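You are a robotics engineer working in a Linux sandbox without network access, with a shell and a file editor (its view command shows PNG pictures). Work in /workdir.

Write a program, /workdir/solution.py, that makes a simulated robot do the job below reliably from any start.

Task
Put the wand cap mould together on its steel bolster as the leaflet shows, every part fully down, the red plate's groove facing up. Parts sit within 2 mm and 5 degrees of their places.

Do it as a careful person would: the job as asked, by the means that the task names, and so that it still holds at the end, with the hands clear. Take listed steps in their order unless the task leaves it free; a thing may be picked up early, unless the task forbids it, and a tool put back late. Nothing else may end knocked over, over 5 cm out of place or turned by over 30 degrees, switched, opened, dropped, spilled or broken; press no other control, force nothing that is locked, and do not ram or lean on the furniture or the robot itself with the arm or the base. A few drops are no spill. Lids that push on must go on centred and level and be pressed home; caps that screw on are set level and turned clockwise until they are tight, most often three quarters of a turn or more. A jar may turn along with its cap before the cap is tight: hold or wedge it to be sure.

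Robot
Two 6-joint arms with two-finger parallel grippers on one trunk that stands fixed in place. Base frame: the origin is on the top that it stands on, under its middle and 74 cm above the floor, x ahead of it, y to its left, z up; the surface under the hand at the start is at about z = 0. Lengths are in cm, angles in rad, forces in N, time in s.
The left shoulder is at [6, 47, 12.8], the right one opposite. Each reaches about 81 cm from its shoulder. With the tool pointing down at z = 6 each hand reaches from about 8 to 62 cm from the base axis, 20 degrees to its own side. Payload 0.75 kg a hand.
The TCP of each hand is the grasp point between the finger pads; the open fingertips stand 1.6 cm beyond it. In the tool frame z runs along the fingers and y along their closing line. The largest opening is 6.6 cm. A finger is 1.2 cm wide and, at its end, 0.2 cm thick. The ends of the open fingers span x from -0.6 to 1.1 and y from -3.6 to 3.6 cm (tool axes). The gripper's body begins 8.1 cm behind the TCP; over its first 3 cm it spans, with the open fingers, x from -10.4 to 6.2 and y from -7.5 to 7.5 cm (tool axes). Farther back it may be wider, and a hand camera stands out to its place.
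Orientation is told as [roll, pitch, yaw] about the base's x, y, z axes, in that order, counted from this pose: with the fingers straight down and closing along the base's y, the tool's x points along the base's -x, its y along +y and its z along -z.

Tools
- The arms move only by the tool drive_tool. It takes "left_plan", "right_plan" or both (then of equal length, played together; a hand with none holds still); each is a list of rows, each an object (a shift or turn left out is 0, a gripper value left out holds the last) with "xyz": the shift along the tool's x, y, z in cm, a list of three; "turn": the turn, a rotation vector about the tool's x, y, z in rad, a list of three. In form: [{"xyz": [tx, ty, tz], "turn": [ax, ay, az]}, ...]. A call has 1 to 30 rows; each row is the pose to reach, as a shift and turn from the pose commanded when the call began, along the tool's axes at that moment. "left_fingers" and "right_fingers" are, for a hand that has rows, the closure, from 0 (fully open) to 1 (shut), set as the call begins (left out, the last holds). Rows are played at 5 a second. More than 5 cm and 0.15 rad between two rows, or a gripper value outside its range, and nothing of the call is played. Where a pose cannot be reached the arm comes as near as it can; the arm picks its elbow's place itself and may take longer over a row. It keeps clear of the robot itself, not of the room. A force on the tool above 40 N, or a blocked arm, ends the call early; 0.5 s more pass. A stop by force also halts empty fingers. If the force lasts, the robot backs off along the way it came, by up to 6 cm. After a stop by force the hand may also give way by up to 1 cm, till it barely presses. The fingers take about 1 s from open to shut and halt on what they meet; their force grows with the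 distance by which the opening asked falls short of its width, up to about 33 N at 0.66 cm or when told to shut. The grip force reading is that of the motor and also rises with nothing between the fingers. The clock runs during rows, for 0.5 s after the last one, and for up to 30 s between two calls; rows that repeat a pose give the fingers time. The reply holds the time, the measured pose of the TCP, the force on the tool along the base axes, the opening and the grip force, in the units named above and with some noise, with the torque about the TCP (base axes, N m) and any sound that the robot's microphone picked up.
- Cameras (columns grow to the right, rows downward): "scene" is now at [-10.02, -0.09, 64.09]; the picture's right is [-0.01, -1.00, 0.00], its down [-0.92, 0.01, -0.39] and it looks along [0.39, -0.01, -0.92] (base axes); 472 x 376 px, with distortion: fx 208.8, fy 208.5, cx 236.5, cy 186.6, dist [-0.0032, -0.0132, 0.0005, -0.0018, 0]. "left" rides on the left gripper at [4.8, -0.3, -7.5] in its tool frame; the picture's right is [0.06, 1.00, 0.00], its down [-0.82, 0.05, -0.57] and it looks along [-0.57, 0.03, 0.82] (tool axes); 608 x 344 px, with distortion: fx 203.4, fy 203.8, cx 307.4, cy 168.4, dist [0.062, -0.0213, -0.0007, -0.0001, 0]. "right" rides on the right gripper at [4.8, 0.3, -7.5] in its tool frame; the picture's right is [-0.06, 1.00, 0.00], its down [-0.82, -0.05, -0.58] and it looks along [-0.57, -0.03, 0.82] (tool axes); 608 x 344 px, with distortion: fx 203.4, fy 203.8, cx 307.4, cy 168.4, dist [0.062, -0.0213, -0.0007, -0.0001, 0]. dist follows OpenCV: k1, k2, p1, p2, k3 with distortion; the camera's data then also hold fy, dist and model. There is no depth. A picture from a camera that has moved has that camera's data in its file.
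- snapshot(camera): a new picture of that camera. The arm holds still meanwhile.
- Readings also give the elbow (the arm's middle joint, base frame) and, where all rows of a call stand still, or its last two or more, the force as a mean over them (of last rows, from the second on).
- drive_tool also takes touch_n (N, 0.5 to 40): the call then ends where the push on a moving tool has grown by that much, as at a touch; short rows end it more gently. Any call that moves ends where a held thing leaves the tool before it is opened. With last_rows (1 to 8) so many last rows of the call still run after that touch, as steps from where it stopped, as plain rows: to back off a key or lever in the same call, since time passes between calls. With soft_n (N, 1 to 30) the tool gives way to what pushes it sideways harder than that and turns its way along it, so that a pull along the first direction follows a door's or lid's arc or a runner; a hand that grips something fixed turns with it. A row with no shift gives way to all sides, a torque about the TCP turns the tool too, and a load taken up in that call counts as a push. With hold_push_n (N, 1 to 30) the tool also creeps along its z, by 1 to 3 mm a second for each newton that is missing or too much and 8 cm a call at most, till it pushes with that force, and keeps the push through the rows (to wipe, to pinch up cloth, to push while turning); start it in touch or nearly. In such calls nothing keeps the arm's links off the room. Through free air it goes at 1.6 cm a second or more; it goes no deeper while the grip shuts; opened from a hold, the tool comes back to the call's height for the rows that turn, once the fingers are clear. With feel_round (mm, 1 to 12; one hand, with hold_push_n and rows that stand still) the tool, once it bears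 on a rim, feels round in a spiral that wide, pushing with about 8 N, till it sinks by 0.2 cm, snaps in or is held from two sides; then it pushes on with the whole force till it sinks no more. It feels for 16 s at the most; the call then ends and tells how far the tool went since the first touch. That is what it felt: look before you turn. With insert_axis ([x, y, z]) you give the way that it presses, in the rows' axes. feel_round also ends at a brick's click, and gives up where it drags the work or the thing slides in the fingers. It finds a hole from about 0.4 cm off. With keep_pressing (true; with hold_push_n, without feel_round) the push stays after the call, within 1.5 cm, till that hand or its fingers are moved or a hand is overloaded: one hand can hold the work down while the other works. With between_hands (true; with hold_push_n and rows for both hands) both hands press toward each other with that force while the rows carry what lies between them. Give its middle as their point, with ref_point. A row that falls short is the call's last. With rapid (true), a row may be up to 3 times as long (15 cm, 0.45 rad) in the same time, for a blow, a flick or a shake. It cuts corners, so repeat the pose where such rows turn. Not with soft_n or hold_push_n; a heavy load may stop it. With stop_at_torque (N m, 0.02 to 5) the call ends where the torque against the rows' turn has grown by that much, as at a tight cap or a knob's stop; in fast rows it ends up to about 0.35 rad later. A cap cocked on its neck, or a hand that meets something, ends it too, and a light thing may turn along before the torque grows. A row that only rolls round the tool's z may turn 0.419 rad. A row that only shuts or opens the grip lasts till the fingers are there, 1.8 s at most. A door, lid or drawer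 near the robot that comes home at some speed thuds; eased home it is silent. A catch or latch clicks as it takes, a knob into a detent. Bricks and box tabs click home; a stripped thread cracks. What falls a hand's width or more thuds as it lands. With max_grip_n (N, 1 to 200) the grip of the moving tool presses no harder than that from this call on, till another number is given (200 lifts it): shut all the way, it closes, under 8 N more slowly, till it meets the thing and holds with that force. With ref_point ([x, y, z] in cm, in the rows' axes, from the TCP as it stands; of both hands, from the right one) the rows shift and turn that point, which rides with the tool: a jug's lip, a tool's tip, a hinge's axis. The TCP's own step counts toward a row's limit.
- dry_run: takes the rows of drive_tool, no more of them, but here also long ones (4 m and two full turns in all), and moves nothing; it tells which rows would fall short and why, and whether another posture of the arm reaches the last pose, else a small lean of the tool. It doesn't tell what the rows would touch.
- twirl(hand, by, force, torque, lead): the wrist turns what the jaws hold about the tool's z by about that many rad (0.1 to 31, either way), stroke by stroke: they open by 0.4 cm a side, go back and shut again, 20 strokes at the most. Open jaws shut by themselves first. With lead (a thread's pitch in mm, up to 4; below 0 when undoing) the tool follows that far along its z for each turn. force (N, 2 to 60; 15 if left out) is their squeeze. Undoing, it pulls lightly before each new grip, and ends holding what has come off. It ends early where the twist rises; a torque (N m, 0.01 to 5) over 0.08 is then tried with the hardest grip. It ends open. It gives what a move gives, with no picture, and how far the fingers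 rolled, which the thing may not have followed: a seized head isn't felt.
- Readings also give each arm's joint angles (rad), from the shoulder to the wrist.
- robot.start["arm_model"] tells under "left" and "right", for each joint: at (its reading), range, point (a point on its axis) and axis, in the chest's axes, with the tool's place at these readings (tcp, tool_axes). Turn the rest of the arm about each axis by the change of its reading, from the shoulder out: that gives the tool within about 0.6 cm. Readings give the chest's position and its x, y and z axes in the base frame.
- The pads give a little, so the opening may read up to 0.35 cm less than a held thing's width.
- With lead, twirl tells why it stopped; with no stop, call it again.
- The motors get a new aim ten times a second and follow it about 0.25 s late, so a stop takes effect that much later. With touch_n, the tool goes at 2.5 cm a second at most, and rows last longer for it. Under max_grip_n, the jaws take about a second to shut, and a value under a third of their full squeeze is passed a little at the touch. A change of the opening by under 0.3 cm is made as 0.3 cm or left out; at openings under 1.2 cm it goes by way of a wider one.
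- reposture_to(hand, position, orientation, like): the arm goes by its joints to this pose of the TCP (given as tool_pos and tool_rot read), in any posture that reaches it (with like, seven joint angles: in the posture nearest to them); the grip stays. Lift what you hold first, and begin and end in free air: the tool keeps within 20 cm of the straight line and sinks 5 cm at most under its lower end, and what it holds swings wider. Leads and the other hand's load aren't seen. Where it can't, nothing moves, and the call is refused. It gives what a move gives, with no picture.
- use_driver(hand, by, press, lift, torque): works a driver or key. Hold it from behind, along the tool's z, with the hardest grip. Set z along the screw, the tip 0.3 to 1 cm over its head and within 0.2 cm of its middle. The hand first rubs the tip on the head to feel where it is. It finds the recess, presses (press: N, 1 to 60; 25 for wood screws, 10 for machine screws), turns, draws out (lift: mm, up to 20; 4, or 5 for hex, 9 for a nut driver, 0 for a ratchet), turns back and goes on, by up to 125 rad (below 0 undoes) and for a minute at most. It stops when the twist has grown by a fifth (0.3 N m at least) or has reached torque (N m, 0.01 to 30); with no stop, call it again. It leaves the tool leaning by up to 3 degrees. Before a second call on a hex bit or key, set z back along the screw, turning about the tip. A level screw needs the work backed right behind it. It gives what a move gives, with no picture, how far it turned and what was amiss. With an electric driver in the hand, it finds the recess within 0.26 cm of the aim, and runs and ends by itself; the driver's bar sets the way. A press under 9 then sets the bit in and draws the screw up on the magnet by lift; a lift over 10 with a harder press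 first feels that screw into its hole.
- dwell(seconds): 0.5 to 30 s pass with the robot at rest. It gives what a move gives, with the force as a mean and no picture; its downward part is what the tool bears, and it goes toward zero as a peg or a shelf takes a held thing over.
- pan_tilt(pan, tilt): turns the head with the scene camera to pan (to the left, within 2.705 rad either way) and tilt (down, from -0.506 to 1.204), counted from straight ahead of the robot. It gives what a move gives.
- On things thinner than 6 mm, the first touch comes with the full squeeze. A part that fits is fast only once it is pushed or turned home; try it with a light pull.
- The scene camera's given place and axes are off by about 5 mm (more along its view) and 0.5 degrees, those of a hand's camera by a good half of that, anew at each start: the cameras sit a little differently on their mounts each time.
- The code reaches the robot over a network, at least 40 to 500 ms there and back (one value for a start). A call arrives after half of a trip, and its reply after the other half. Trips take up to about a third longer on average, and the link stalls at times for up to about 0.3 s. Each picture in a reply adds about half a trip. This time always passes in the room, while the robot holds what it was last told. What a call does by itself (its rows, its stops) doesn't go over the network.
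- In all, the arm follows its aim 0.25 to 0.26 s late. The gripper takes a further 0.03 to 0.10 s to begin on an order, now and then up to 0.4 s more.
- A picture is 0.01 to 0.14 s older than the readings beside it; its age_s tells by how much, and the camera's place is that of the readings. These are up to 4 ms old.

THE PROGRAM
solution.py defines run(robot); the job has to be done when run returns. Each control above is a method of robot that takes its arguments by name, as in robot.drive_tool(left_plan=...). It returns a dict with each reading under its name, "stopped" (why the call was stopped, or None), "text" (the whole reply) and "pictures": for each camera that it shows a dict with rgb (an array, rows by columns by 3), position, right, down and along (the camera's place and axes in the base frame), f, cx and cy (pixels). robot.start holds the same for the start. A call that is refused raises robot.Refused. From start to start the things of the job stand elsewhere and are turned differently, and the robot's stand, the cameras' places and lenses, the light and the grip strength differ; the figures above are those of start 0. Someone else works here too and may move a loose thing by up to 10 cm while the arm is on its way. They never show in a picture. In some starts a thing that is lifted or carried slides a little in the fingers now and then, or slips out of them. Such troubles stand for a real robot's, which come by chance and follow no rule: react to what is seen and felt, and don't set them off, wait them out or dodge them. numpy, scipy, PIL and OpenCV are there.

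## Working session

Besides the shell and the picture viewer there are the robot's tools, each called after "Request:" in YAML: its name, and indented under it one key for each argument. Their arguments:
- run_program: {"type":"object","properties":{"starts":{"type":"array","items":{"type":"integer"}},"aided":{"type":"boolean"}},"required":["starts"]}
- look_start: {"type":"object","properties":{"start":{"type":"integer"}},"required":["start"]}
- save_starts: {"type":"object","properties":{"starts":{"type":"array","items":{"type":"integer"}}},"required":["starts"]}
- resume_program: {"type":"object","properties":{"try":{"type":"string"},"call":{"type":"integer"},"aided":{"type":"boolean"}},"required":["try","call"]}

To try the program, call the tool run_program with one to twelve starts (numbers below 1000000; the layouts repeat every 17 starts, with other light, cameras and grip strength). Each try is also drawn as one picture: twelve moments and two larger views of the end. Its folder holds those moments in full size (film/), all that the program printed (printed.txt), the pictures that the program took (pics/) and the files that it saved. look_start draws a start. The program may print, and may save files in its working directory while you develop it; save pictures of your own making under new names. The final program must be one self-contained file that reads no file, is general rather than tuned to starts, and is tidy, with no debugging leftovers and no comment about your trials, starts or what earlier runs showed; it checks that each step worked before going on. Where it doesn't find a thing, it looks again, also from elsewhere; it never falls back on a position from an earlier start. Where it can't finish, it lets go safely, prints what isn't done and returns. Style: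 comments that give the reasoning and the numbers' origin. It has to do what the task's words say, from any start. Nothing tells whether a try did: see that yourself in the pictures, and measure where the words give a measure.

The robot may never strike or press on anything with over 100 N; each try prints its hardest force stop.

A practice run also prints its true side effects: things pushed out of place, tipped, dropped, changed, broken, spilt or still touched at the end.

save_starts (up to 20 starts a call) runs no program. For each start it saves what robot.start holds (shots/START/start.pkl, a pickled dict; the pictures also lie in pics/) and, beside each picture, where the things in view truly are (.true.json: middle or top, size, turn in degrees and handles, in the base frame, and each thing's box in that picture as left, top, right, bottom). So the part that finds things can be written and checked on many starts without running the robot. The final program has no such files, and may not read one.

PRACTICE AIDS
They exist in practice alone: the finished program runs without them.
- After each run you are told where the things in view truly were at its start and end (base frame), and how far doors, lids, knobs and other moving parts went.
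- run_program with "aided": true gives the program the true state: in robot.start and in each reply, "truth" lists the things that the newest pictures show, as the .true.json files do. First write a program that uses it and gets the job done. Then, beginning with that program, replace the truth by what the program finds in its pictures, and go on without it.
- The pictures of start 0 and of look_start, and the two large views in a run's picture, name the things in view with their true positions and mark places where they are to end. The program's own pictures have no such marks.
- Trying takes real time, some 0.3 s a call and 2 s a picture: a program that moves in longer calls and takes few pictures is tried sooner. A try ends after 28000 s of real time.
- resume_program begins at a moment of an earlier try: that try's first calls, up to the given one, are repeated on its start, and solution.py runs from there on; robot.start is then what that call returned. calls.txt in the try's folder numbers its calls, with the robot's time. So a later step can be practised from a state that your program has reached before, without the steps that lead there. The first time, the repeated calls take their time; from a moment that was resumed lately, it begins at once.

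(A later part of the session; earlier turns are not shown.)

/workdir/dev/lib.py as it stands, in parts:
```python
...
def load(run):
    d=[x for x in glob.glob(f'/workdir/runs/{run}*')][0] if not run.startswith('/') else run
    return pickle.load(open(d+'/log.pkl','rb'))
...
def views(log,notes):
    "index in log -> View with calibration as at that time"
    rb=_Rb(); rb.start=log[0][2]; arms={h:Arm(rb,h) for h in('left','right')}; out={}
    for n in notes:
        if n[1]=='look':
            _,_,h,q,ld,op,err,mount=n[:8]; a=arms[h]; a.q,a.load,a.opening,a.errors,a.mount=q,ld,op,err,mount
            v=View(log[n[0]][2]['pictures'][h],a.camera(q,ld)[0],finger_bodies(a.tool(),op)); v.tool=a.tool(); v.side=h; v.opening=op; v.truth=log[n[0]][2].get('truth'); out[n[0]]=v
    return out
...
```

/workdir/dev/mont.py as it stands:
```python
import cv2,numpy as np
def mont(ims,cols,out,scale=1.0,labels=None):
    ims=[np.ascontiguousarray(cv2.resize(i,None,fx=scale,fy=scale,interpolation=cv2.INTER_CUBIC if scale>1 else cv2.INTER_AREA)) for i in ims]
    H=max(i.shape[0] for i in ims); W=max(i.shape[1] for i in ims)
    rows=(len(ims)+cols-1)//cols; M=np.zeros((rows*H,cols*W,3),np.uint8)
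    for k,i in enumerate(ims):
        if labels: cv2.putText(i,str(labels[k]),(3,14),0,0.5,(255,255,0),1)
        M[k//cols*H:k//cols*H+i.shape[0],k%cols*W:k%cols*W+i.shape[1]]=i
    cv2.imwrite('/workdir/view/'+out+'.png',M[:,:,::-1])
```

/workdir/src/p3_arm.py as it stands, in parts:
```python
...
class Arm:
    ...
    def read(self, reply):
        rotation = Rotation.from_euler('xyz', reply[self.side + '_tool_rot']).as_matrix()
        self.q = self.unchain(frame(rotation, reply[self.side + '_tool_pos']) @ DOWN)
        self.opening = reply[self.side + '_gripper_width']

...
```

View /workdir/runs/015_start10/film.png

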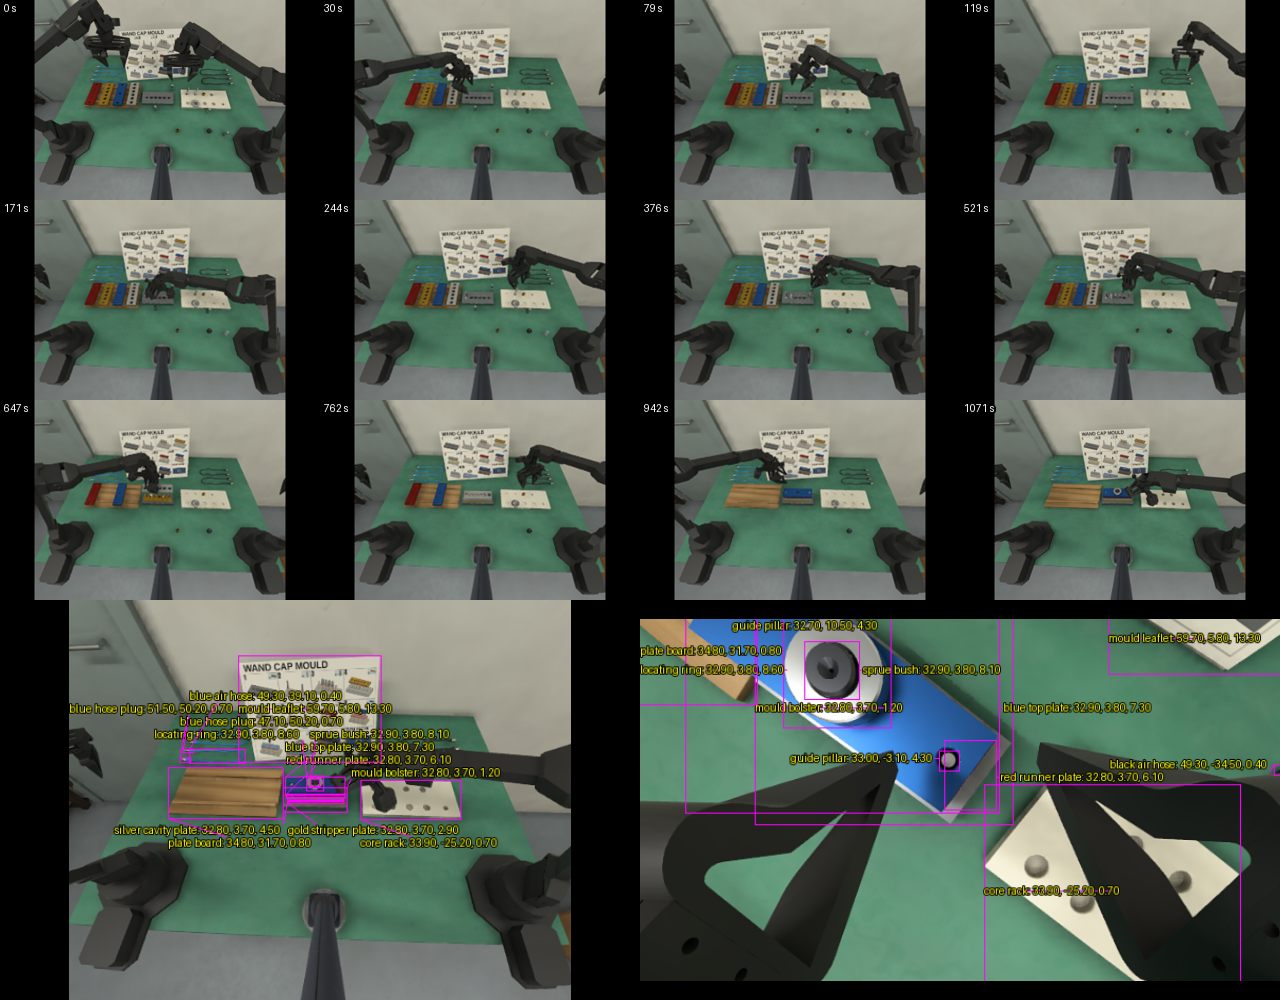

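```bash
cd /workdir && python dev/show.py 015_start1 78 1000 -lower -cal | sed 's/@\[[^]]*\]t[0-9]* //g; s/  */ /g'; ls -la runs/015_start1 | head; du -sh runs; df -h /workdir | tail -1
```

```text
85 gauge @[0.01 0.07 0. ]t0
85 plan guide pillar right @[-0.76 -0.2 5.91]t153
89 fit pre guide pillar 0.86 [ 0.04 0.12 -0.08 0.21 0.01 -0. ]
96 reached [ 0.01 -0.01 -0.15]
97 fit pre guide pillar 0.94 [ 0.03 -0.02 0.01 -0.01 -0.01 0. ]
98 shut guide pillar 1.08
100 fit grip guide pillar 0.85 [-0.03 -0.05 -0.02 -0. 1.03 0.01]
105 fit grip guide pillar 0.85 [ 0.03 0. -0.07 0.1 -0.06 0.05]
105 fit mould bolster 1.00 [-0.04 0.05 0.06 -0.04 -0.12 0.07] 82
115 lowered guide pillar 0.03 0.10 [1.5999999999999999]
123 fit mould bolster 1.00 [ 0.01 0.06 -0.01 -0.24 -0.12 0.03] 155
123 fit seat guide pillar 0.82 [ 0. -0. 0.2 -0.74 1.02 -0. ]
123 plan guide pillar right @[-0.42 0.42 6.09]t168
128 fit pre guide pillar 0.58 [ 0.05 0.05 -0.03 -0.12 0.01 0. ]
137 reached [-0.01 -0.05 -0.2 ]
138 fit pre guide pillar 0.79 [-0.02 0.01 -0.07 0.09 -0.1 0.01]
139 shut guide pillar 1.08
141 fit grip guide pillar 0.85 [-0.03 -0.08 -0. -0.69 0.04 -0.14]
145 fit grip guide pillar 0.77 [ 0.04 -0. -0.05 0.03 -0.06 0.01]
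145 fit mould bolster 1.00 [-0. 0.01 -0.06 -0.01 -0.08 -0.01] 74
155 lowered guide pillar 0.04 0.10 [1.5999999999999999]
163 fit mould bolster 1.00 [ 0.06 0.04 0. -0.01 -0.02 -0. ] 83
163 fit seat guide pillar 0.71 [ 0. -0. 0.04 -0.58 0.04 0. ]
163 plan core pin left @[-0.3 0.52 4.09]t168
171 fit pre core pin 0.68 [-0.04 -0.03 -0.06 0.02 -0.01 0. ]
179 reached [ 0.02 -0.01 -0. ]
180 fit pre core pin 0.69 [-0.02 -0.03 -0.05 -0.12 -0.18 -0.01]
181 shut core pin 1.52
183 fit grip core pin 0.72 [-0.09 -0.1 0.06 0.24 -0.01 0.05]
188 fit grip core pin 0.71 [-0. -0.01 0.03 0.09 0.42 0.02]
188 fit mould bolster 1.00 [ 0.07 0.05 -0.06 0.01 -0.01 0.05] 109
196 lowered core pin 0.09 0.10 [1.5999999999999999]
204 fit mould bolster 1.00 [ 0.02 0.09 -0.01 -0. -0.03 -0. ] 94
204 fit seat core pin 0.80 [ 0.01 -0.01 -0.15 0.7 1.24 0. ]
204 plan core pin right @[-0.42 -0.42 4.09]t168
210 fit pre core pin 0.79 [-0.03 0.08 -0.06 0.12 -0.03 0. ]
217 reached [-0.01 -0.05 -0. ]
218 fit pre core pin 0.80 [ 0.02 0.02 -0.04 0.16 -0.14 -0. ]
219 shut core pin 1.48
221 fit grip core pin 0.84 [-0.08 -0.06 0.03 -0.22 0.21 -0.04]
226 fit grip core pin 0.75 [-0.02 -0.01 0.02 0.18 0.35 0.04]
226 fit mould bolster 1.00 [ 0.04 0.11 -0.01 -0.01 -0.07 -0.03] 72
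235 lowered core pin -0.08 0.10 [1.5999999999999999]
243 fit mould bolster 1.00 [-0.01 0.05 0. -0.06 0.04 -0.09] 92
243 fit seat core pin 0.73 [-0.01 0.01 -0.04 -1.24 -0.07 0. ]
243 plan core pin right @[-0.15 0.58 4.09]t168
247 fit pre core pin 0.71 [ 0.1 0.01 -0.08 -0.05 0.04 0. ]
253 reached [-0. 0. -0.04]
254 fit pre core pin 0.74 [-0.02 -0.04 0.04 -0.28 -0.01 -0. ]
255 shut core pin 1.52
257 fit grip core pin 0.79 [-0.05 -0.02 0.07 -0.2 0.07 -0.04]
262 fit grip core pin 0.75 [-0.02 -0. 0.02 -0.1 0.43 -0.02]
262 fit mould bolster 1.00 [-0. 0.06 -0.01 -0.01 -0.11 0.01] 66
273 lowered core pin 0.08 0.10 [1.5999999999999999]
281 fit mould bolster 1.00 [-0.01 0.04 -0.04 -0.01 -0.06 -0. ] 84
281 fit seat core pin 0.84 [ 0. -0.01 -0.17 0.92 0.05 -0. ]
281 plan core pin right @[ 0.58 -0.15 4.09]t168
285 fit pre core pin 0.66 [-0.03 -0.11 -0. 0. 0.08 0. ]
292 reached [ 0.01 -0.01 0.03]
293 fit pre core pin 0.76 [-0.01 0.02 -0.04 -0.13 0.27 0. ]
294 shut core pin 1.52
296 fit grip core pin 0.78 [-0.06 -0.06 0.06 -0.28 0.23 -0.06]
301 fit grip core pin 0.82 [-0.02 -0. 0.05 0.04 0.31 0.01]
301 fit mould bolster 1.00 [ 0. 0.06 -0.02 -0.01 -0.06 -0.03] 52
310 lowered core pin 0.08 0.10 [1.5999999999999999]
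318 fit mould bolster 1.00 [-0.01 0. -0.01 -0. -0.02 0.04] 68
318 fit seat core pin 0.88 [-0.01 -0. -0.09 0.25 -0.37 0. ]
318 plan gold plate left @[0.48 0. 1.82]t176
324 fit pre gold plate 0.79 [-0.19 -0.15 0.01 0.07 -0.19 0.12]
333 reached [-0.01 -0.08 -0.08]
334 fit pre gold plate 0.74 [-0.05 0.01 -0.03 -0. -0.19 0. ]
335 shut gold plate 5.36
337 fit grip gold plate 0.70 [-0.02 -0.24 0. 0.37 0.08 -0.04]
341 fit grip gold plate 0.73 [-0.09 -0.01 0.07 0.1 0.1 0.07]
341 fit mould bolster 1.00 [-0. 0.01 0.02 0. -0. 0.01] 35
344 fit grip gold plate 0.73 [ 0. 0.01 -0.01 0.05 0.29 -0.21]
362 lowered gold plate -0.00 0.12 [5.4, 2.9]
370 fit mould bolster 1.00 [ 0.05 0.07 -0. 0.01 -0.05 0.03] 85
370 fit seat gold plate 0.88 [ 0.06 0.05 0.04 0.53 -0.43 0.01]
370 plan silver plate left @[0.6 0. 2.19]t168
373 fit pre silver plate 0.84 [-0.01 -0.02 0.05 0.07 0.13 -0.13]
380 reached [ 0.03 0.06 -0.08]
381 fit pre silver plate 0.70 [-0.06 0.02 -0. 0.02 -0.24 0.03]
382 shut silver plate 5.36
384 fit grip silver plate 0.71 [ 0.07 -0.01 0.06 0.04 -0.08 0.1 ]
388 fit grip silver plate 0.66 [-0.05 -0. -0.01 0.07 0.01 -0.07]
388 fit mould bolster 1.00 [ 0.02 -0.01 -0.05 -0. 0.03 -0.09] 33
391 fit grip silver plate 0.66 [ 0.01 0. 0.01 0.15 -0.2 0.08]
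407 lowered silver plate -0.01 0.10 [4.4, 1.9]
415 fit mould bolster 0.98 [ 0.04 0.07 -0.02 -0.01 0.01 0.04] 65
415 fit seat silver plate 0.72 [-0.06 -0.09 0.07 0.28 -0.34 -0.04]
415 plan guide bush right @[-0.5 0.5 2.5]t160
423 fit pre guide bush 0.56 [ 0.17 -0.07 0.11 0. 0. 0. ]
431 reached [ 0. -0.05 -0.21]
432 fit pre guide bush 0.85 [-0.03 0.05 0.1 0.01 0.01 0. ]
433 shut guide bush 1.68
435 fit grip guide bush 0.85 [-0.1 -0.01 0.04 -0.1 0.77 -0.04]
440 fit grip guide bush 0.77 [ 0. -0.03 0.01 0.02 0.33 0.01]
440 fit mould bolster 1.00 [-0.02 0.08 0.02 -0.03 -0.06 0. ] 83
453 lowered guide bush 1.60 1.86 [4.4, 2.1999999999999997]
461 fit mould bolster 1.00 [-0.04 0.05 0.02 -0.04 -0.04 0. ] 96
461 fit seat guide bush 0.71 [-0.01 -0.01 0.35 0.43 -0.56 0. ]
461 plan guide bush right @[0.52 0.3 2.59]t168
466 fit pre guide bush 0.63 [ 0.11 -0.01 -0.12 0.01 -0.08 -0. ]
473 reached [-0.05 -0.04 -0. ]
474 fit pre guide bush 0.69 [-0.13 -0.04 0.07 0.03 -0.1 -0. ]
475 shut guide bush 1.64
477 fit grip guide bush 1.00 [ 0.01 -0.08 -0.2 0.04 -0.69 -0.01]
482 fit grip guide bush 0.93 [ 0.03 -0. -0.06 0.2 0.56 0.05]
482 fit mould bolster 1.00 [ 0.03 0.08 -0. -0. -0.07 -0.05] 97
495 lowered guide bush 1.64 1.93 [4.4, 2.1999999999999997]
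503 fit mould bolster 1.00 [ 0.03 0.1 -0.11 -0.01 -0.03 -0.15] 87
503 fit seat guide bush 0.52 [-0. 0.01 0.41 -0.33 -0.31 -0. ]
503 plan red plate left @[0.48 0. 1.82]t176
510 fit pre red plate 0.91 [-0.13 -0.19 -0.21 -0.05 0.23 0.14]
522 reached [-0.09 -0.03 -0.15]
523 fit pre red plate 0.78 [ 0.03 -0.02 0.11 -0.05 -0.03 0.01]
524 shut red plate 5.36
526 fit grip red plate 0.80 [ 0.03 -0.03 0.04 0.03 0.46 0.09]
530 fit grip red plate 0.81 [ 0.03 -0. 0.02 0.06 -0.3 -0.01]
530 fit mould bolster 0.00 [0. 0. 0. 0. 0. 0.] 0
533 fit grip red plate 0.78 [-0.01 -0. -0. -0.07 0.1 -0.08]
543 lowered red plate 0.01 0.22 [2.2]
551 fit mould bolster 1.00 [ 0.02 0.09 -0. -0.02 -0.01 -0. ] 46
551 fit seat red plate 1.00 [-0.01 -0.02 -0.08 -0.63 0.77 -0.33]
551 plan blue plate left @[0.6 0. 1.84]t168
555 fit pre blue plate 0.86 [ 0.01 0. -0.07 0.03 -0.05 -0.18]
562 reached [-0.01 -0.06 0. ]
563 fit pre blue plate 0.76 [ 0.05 -0.01 -0.01 -0.04 -0.03 0. ]
564 shut blue plate 5.36
566 fit grip blue plate 0.79 [ 0. -0.08 0.04 0.04 -0.06 -0.02]
570 fit grip blue plate 0.78 [ 0.03 -0.01 -0.06 -0.19 0.29 -0.39]
570 fit mould bolster 0.00 [0. 0. 0. 0. 0. 0.] 0
573 fit grip blue plate 0.85 [ 0.03 0.01 0.03 -0.18 -0.28 0. ]
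581 lowered blue plate 0.03 0.13 [1.2000000000000002]
589 fit mould bolster 1.00 [ 0.02 0.07 -0.01 -0.01 0. 0.06] 75
589 fit seat blue plate 0.91 [-0.04 -0.06 0.1 0.68 0.19 -0.21]
589 plan sprue bush right @[-0.68 0.18 2.95]t160
597 fit pre sprue bush 1.00 [-0.05 0.02 -0.19 -0. 0.02 0. ]
606 reached [-0.06 0.02 -0.05]
607 fit pre sprue bush 0.96 [ 0.03 -0.02 -0.01 -0.03 -0.09 0. ]
608 shut sprue bush 2.24
610 fit grip sprue bush 0.88 [-0. -0.07 0.08 -0.06 0.32 -0.01]
614 fit grip sprue bush 0.79 [-0.02 0.01 -0. 0.03 -0.09 0.01]
614 fit mould bolster 1.00 [-0. 0.04 -0.01 -0. -0.05 0.05] 60
623 lowered sprue bush -0.04 0.10 [1.2000000000000002]
631 fit mould bolster 0.89 [ 0.02 0.06 -0. -0.01 0.01 0.11] 64
631 fit seat sprue bush 0.86 [ 0.02 0.02 -0.52 3.41 -2.93 0. ]
631 plan locating ring right @[0.17 0.62 1.94]t168
635 fit pre locating ring 0.50 [-0.02 -0.11 0.19 0.01 -0.01 0. ]
644 reached [-0.01 -0.07 -0.27]
645 fit pre locating ring 0.71 [-0.03 -0.01 0.06 -0.01 0.03 0. ]
646 shut locating ring 4.72
648 fit grip locating ring 0.82 [ 0.01 -0.08 -0.07 -0.05 0.25 -0.01]
653 fit grip locating ring 0.77 [ 0. 0. 0. -0.03 -0.25 -0.01]
653 fit mould bolster 0.45 [ 0.01 -0.4 -0.09 0.04 -0.01 -0.03] 60
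676 lowered locating ring 0.31 0.48 [1.5999999999999996]
684 fit mould bolster 1.00 [-0.02 0.05 0.02 -0.02 -0.01 0.08] 77
684 fit seat locating ring 0.32 [ 0.09 -0.03 0.9 -1.33 2.86 -0. ]
total 74724
drwxr-xr-x  4 agent agent     4096 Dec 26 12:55 .
drwxr-xr-x 23 agent agent     4096 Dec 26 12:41 ..
-rw-r--r--  1 agent agent    15145 Jan  1  1970 calls.txt
drwxr-xr-x  2 agent agent     4096 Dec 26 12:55 film
-rw-r--r--  1 agent agent  1134762 Jan  1  1970 film.png
-rw-r--r--  1 agent agent 75265990 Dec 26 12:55 log.pkl
drwxr-xr-x  2 agent agent    12288 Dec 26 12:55 pics
-rw-r--r--  1 agent agent       21 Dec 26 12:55 printed.txt
-rw-r--r--  1 agent agent    64975 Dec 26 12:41 solution.py
619M	runs
/dev/vda        252G  2.2G   80G   3% /
```

```bash
cd /workdir && python dev/show.py 015_start1 pics 597 607 614 631 635 645 653 677 684; python dev/show.py 015_start1 653 680
```

```text
653 fit grip locating ring @[29.21  3.19 11.49]t0 0.77 [ 0.    0.    0.   -0.03 -0.25 -0.01]
653 fit mould bolster @[28.91  2.96 -0.09]t0 0.45 [ 0.01 -0.4  -0.09  0.04 -0.01 -0.03] 60
653 lower [0.3  0.23 3.59] 0
654 lower [-0.11 -0.02  2.74] 0.04
655 lower [ 0.1  -0.15  2.03] -0.24
656 lower [0.05 0.06 1.99] -0.00
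657 lower [0.15 0.15 1.97] 0.02
658 lower [0.13 0.15 1.97] 0.04
659 lower [0.11 0.13 1.97] 0.04
660 lower [0.07 0.08 1.98] 0.31
661 lower [0.07 0.08 1.96] 0.28
662 lower [0.07 0.1  1.93] 0.27
663 lower [0.02 0.03 1.92] 0.29
664 lower [-0.   -0.    1.92] 0.30
665 lower [-0.   -0.    1.93] 0.31
666 lower [0.03 0.16 1.91] 0.28
667 lower [0.01 0.1  1.91] 0.30
668 lower [-0.01  0.02  1.92] 0.31
669 lower [0.02 0.06 1.92] 0.30
670 lower [0.03 0.09 1.81] 0.19
671 lower [0.02 0.04 1.81] 0.29
672 lower [-0.01  0.01  1.79] 0.28
673 lower [-0.01  0.02  1.77] 0.57
674 lower [ 0.38 -0.07  0.95] 0.05
675 lower [ 0.4  -0.03  0.89] 0.37
676 lower [ 0.33 -0.05  0.31] 0.16
676 lowered locating ring 0.31 0.48 [1.5999999999999996]
```

View /workdir/view/a.png

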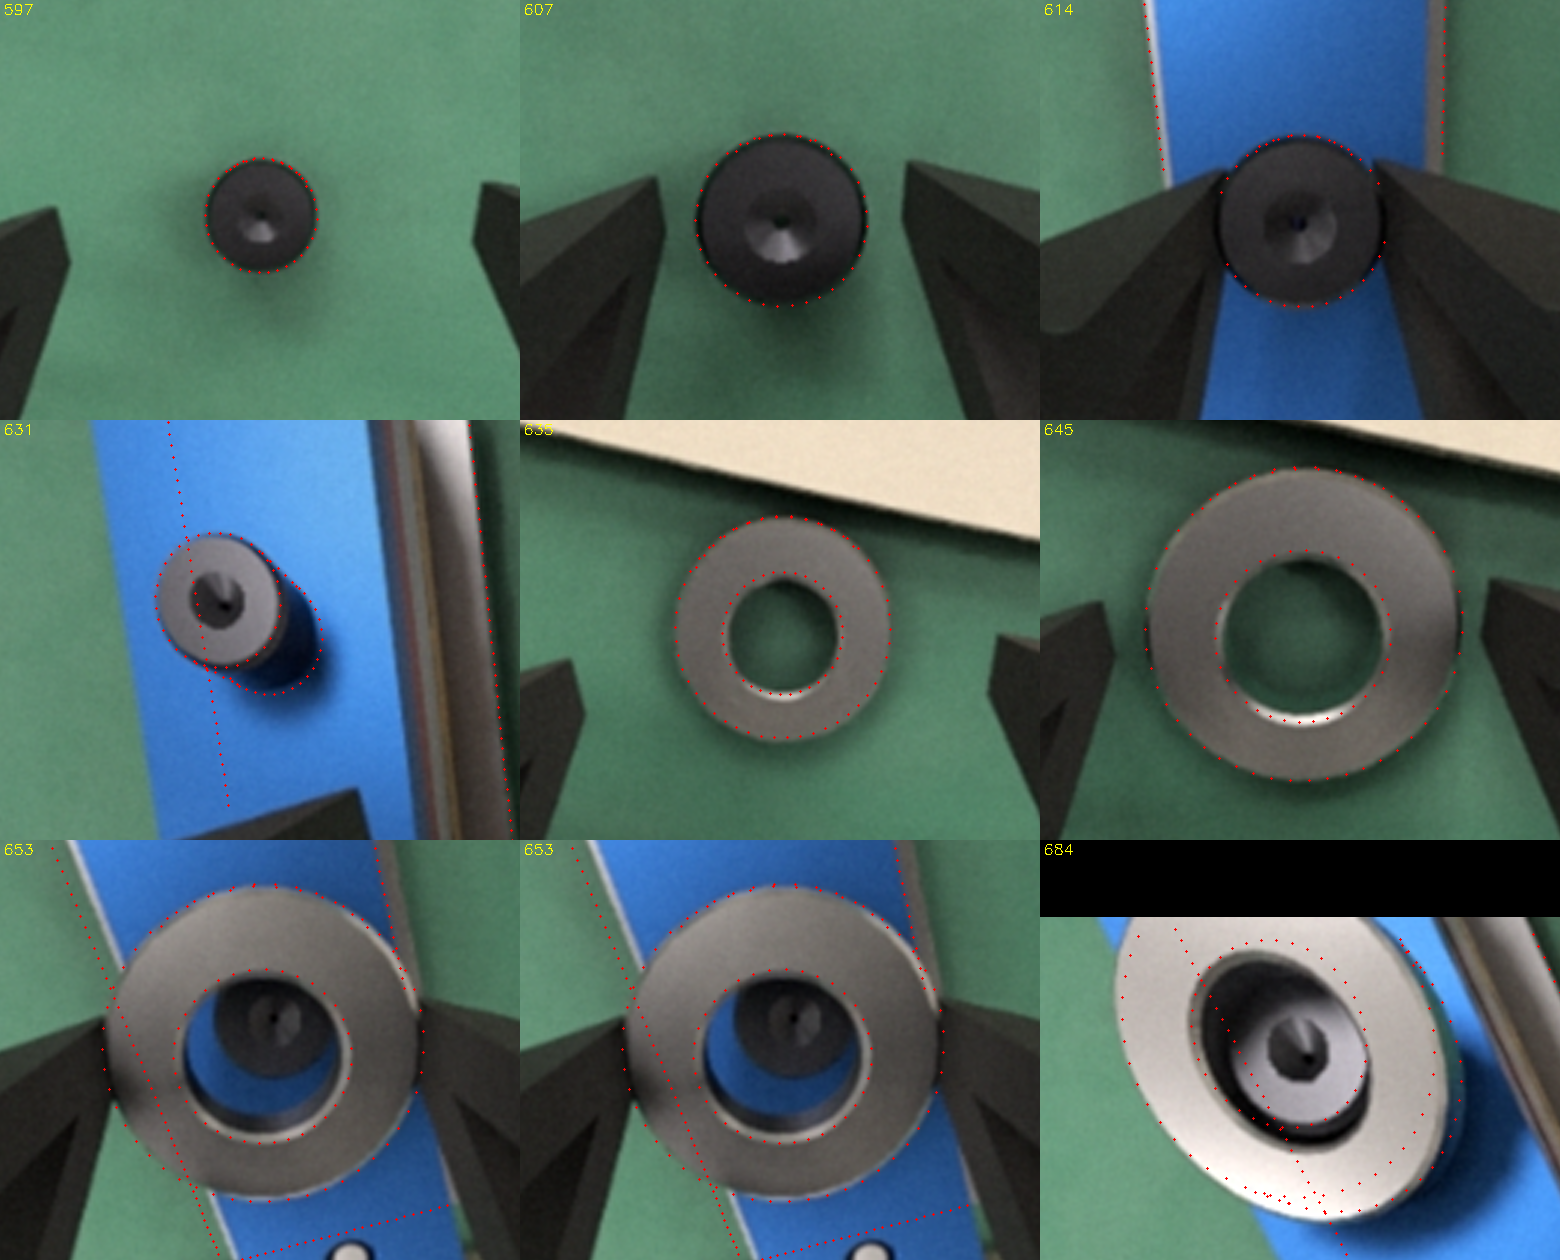

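```bash
cd /workdir && cat > /tmp/a.py <<'E'
exec(open('/workdir/dev/lib.py').read())
log,notes=load('015_start10'); V=views(log,notes)
g=[n[0] for n in notes if n[1]=='gauge'][0]
ks=[k for k in V if k<=g]; print(ks)
mont([V[k].rgb for k in ks[-13:]]+[V[k].rgb for k in ks[7:9]],3,'a',1,[str(k) for k in ks[-13:]+ks[7:9]])
log,notes=load('014_start0')
last=None
for i,(k,a,r) in enumerate(log):
    for t in r.get('truth') or ():
        if t['name']=='sprue bush' and t['centre']!=last: last=t['centre']; print(i,r['time_s'],last,r.get('right_tool_pos'))
for i in range(118,132): print(i,log[i][0],log[i][2].get('time_s'),log[i][2].get('right_tool_pos'),[t['centre'] for t in log[i][2].get('truth') or () if t['name']=='sprue bush'])
E
python /tmp/a.py
```

```text
[11, 14, 17, 20, 24, 27, 31, 34, 37, 40, 47, 50, 53, 56, 60, 63, 67, 70, 73, 76, 79, 82, 85]
0 0.0 [24.1, -36.6, 1.4] [33.07, -12.77, 21.71]
130 276.4 [23.8, -44.2, 1.4] [22.48, -34.68, 3.39]
118 drive_tool 239.3 [29.65, -15.01, 16.28] [[24.1, -36.6, 1.4]]
119 drive_tool 244.5 [36.33, -20.74, 15.56] [[24.1, -36.6, 1.4]]
120 drive_tool 249.1 [36.3, -21.13, 4.41] [[24.1, -36.6, 1.4]]
121 snapshot None None [[24.1, -36.6, 1.4]]
122 dry_run None None [[24.1, -36.6, 1.4]]
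123 drive_tool 254.8 [37.49, -20.75, 5.88] [[24.1, -36.6, 1.4]]
124 drive_tool 256.2 [37.38, -20.82, 4.95] [[24.1, -36.6, 1.4]]
125 snapshot None None [[24.1, -36.6, 1.4]]
126 dry_run None None [[24.1, -36.6, 1.4]]
127 drive_tool 262.7 [28.4, -21.45, 15.53] [[24.1, -36.6, 1.4]]
128 drive_tool 267.8 [21.28, -27.49, 15.79] [[24.1, -36.6, 1.4]]
129 drive_tool 273.0 [22.34, -34.8, 15.45] [[24.1, -36.6, 1.4]]
130 drive_tool 276.4 [22.48, -34.68, 3.39] [[23.8, -44.2, 1.4]]
131 snapshot None None [[23.8, -44.2, 1.4]]
```

View /workdir/view/a.png

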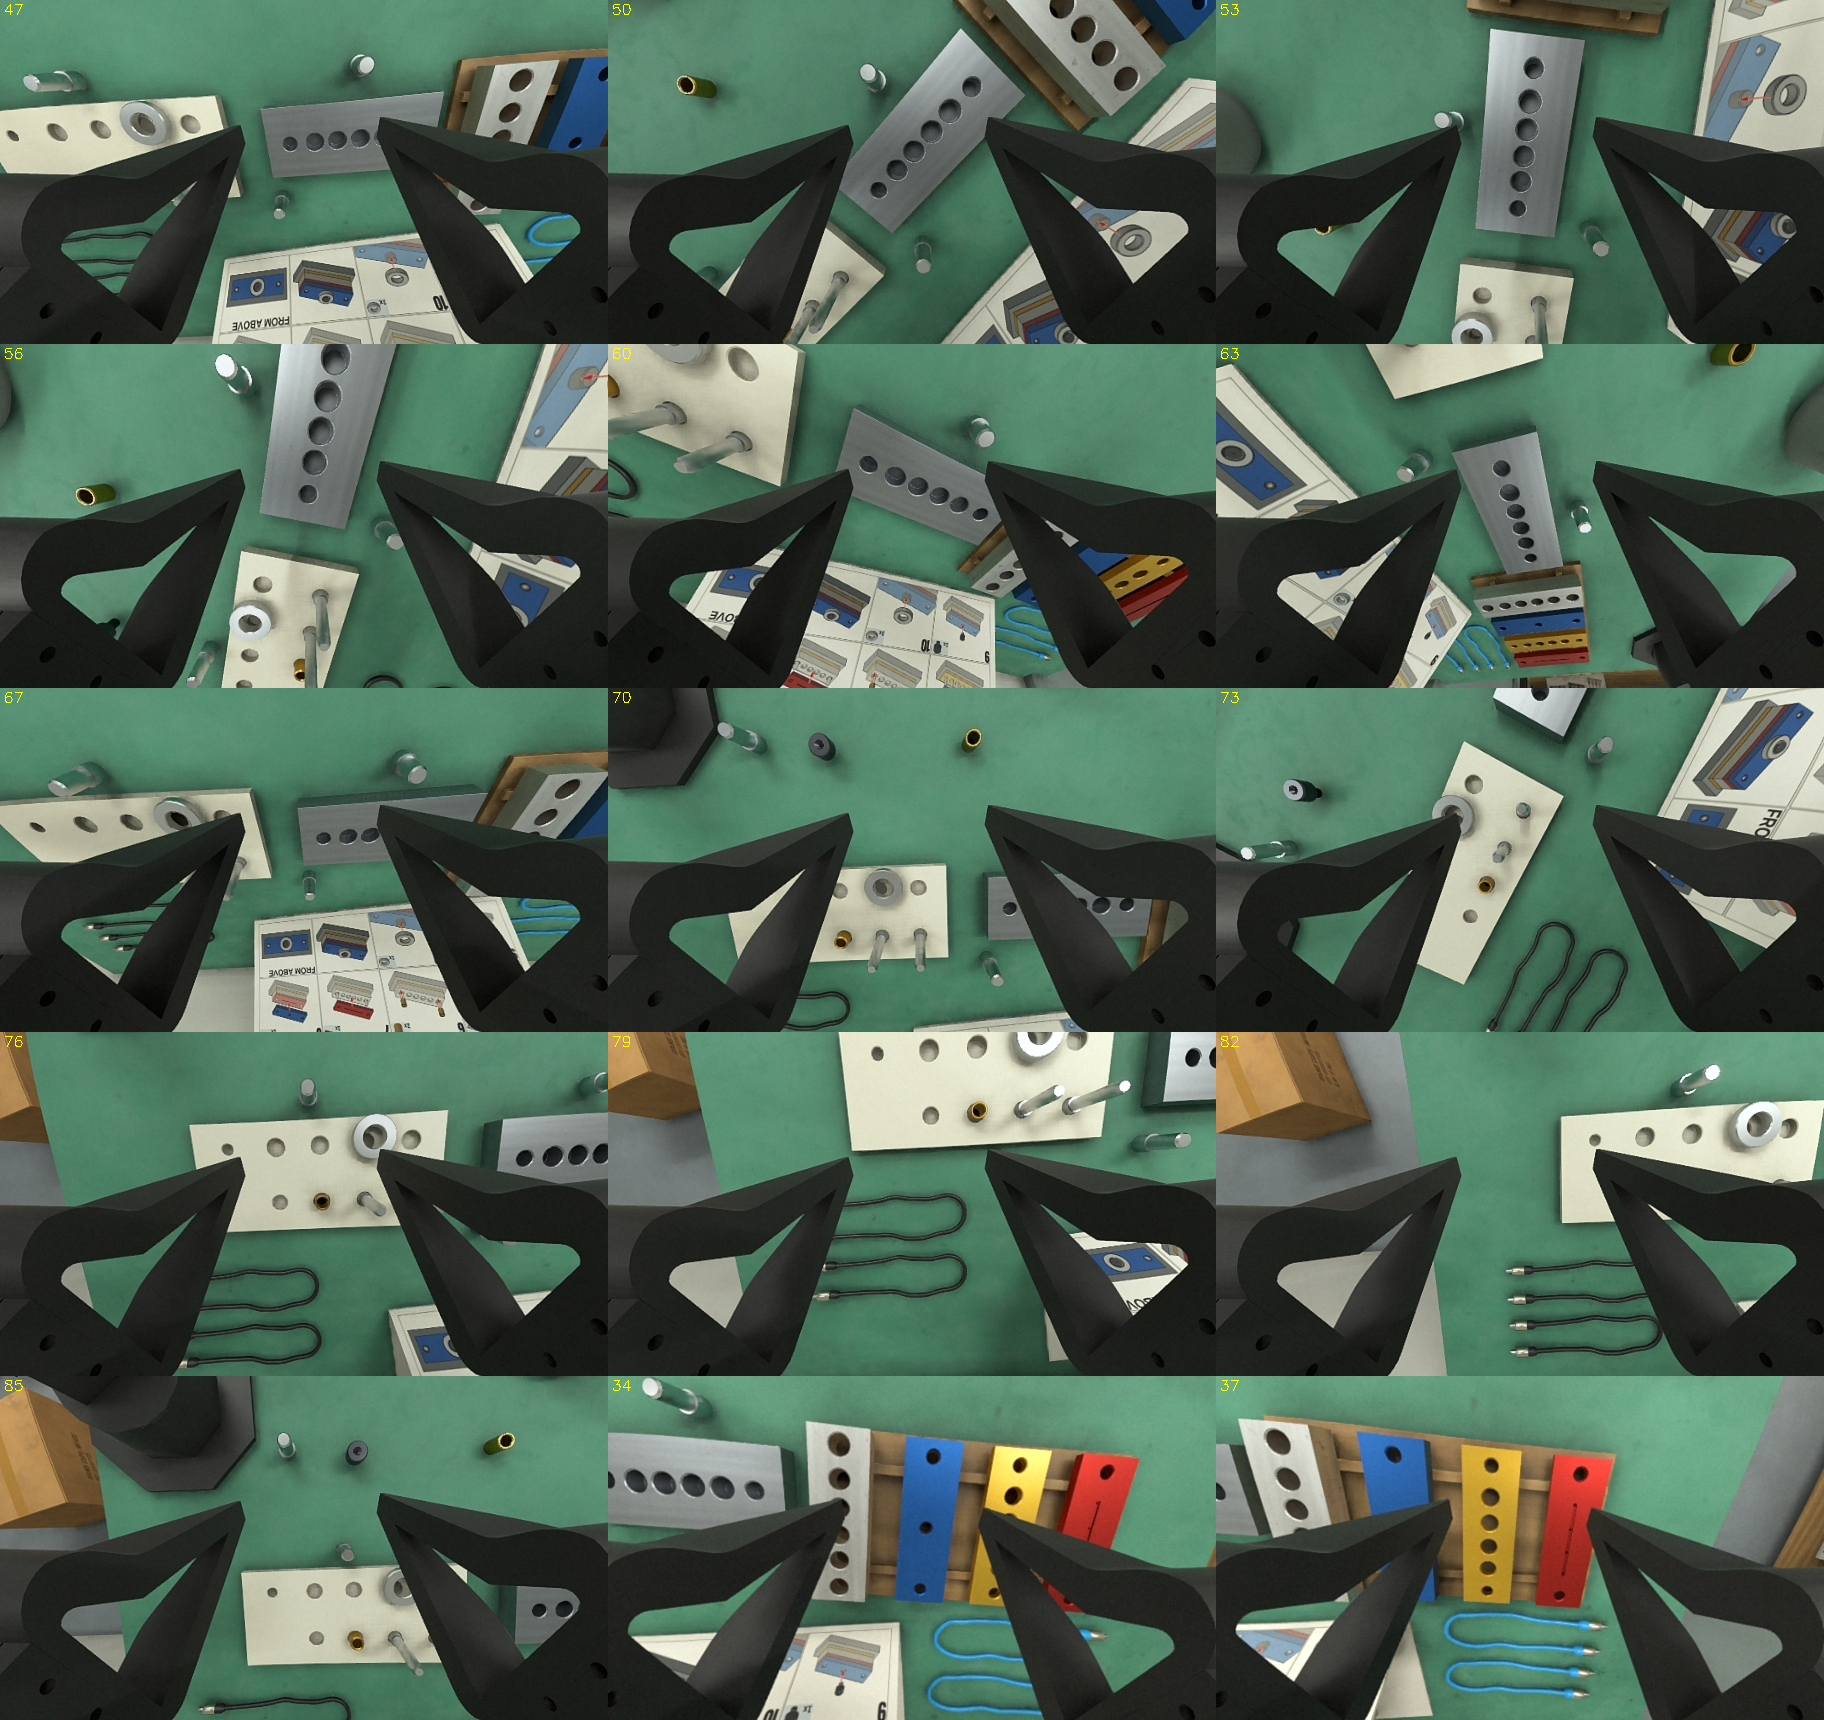

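```bash
cd /workdir && python dev/show.py 015_start1 pics 423 432 440 461 503 482 && cp view/a.png view/b.png && python dev/show.py 015_start1 full 341 344 388 391 415 530
```

```text
(no output)
```

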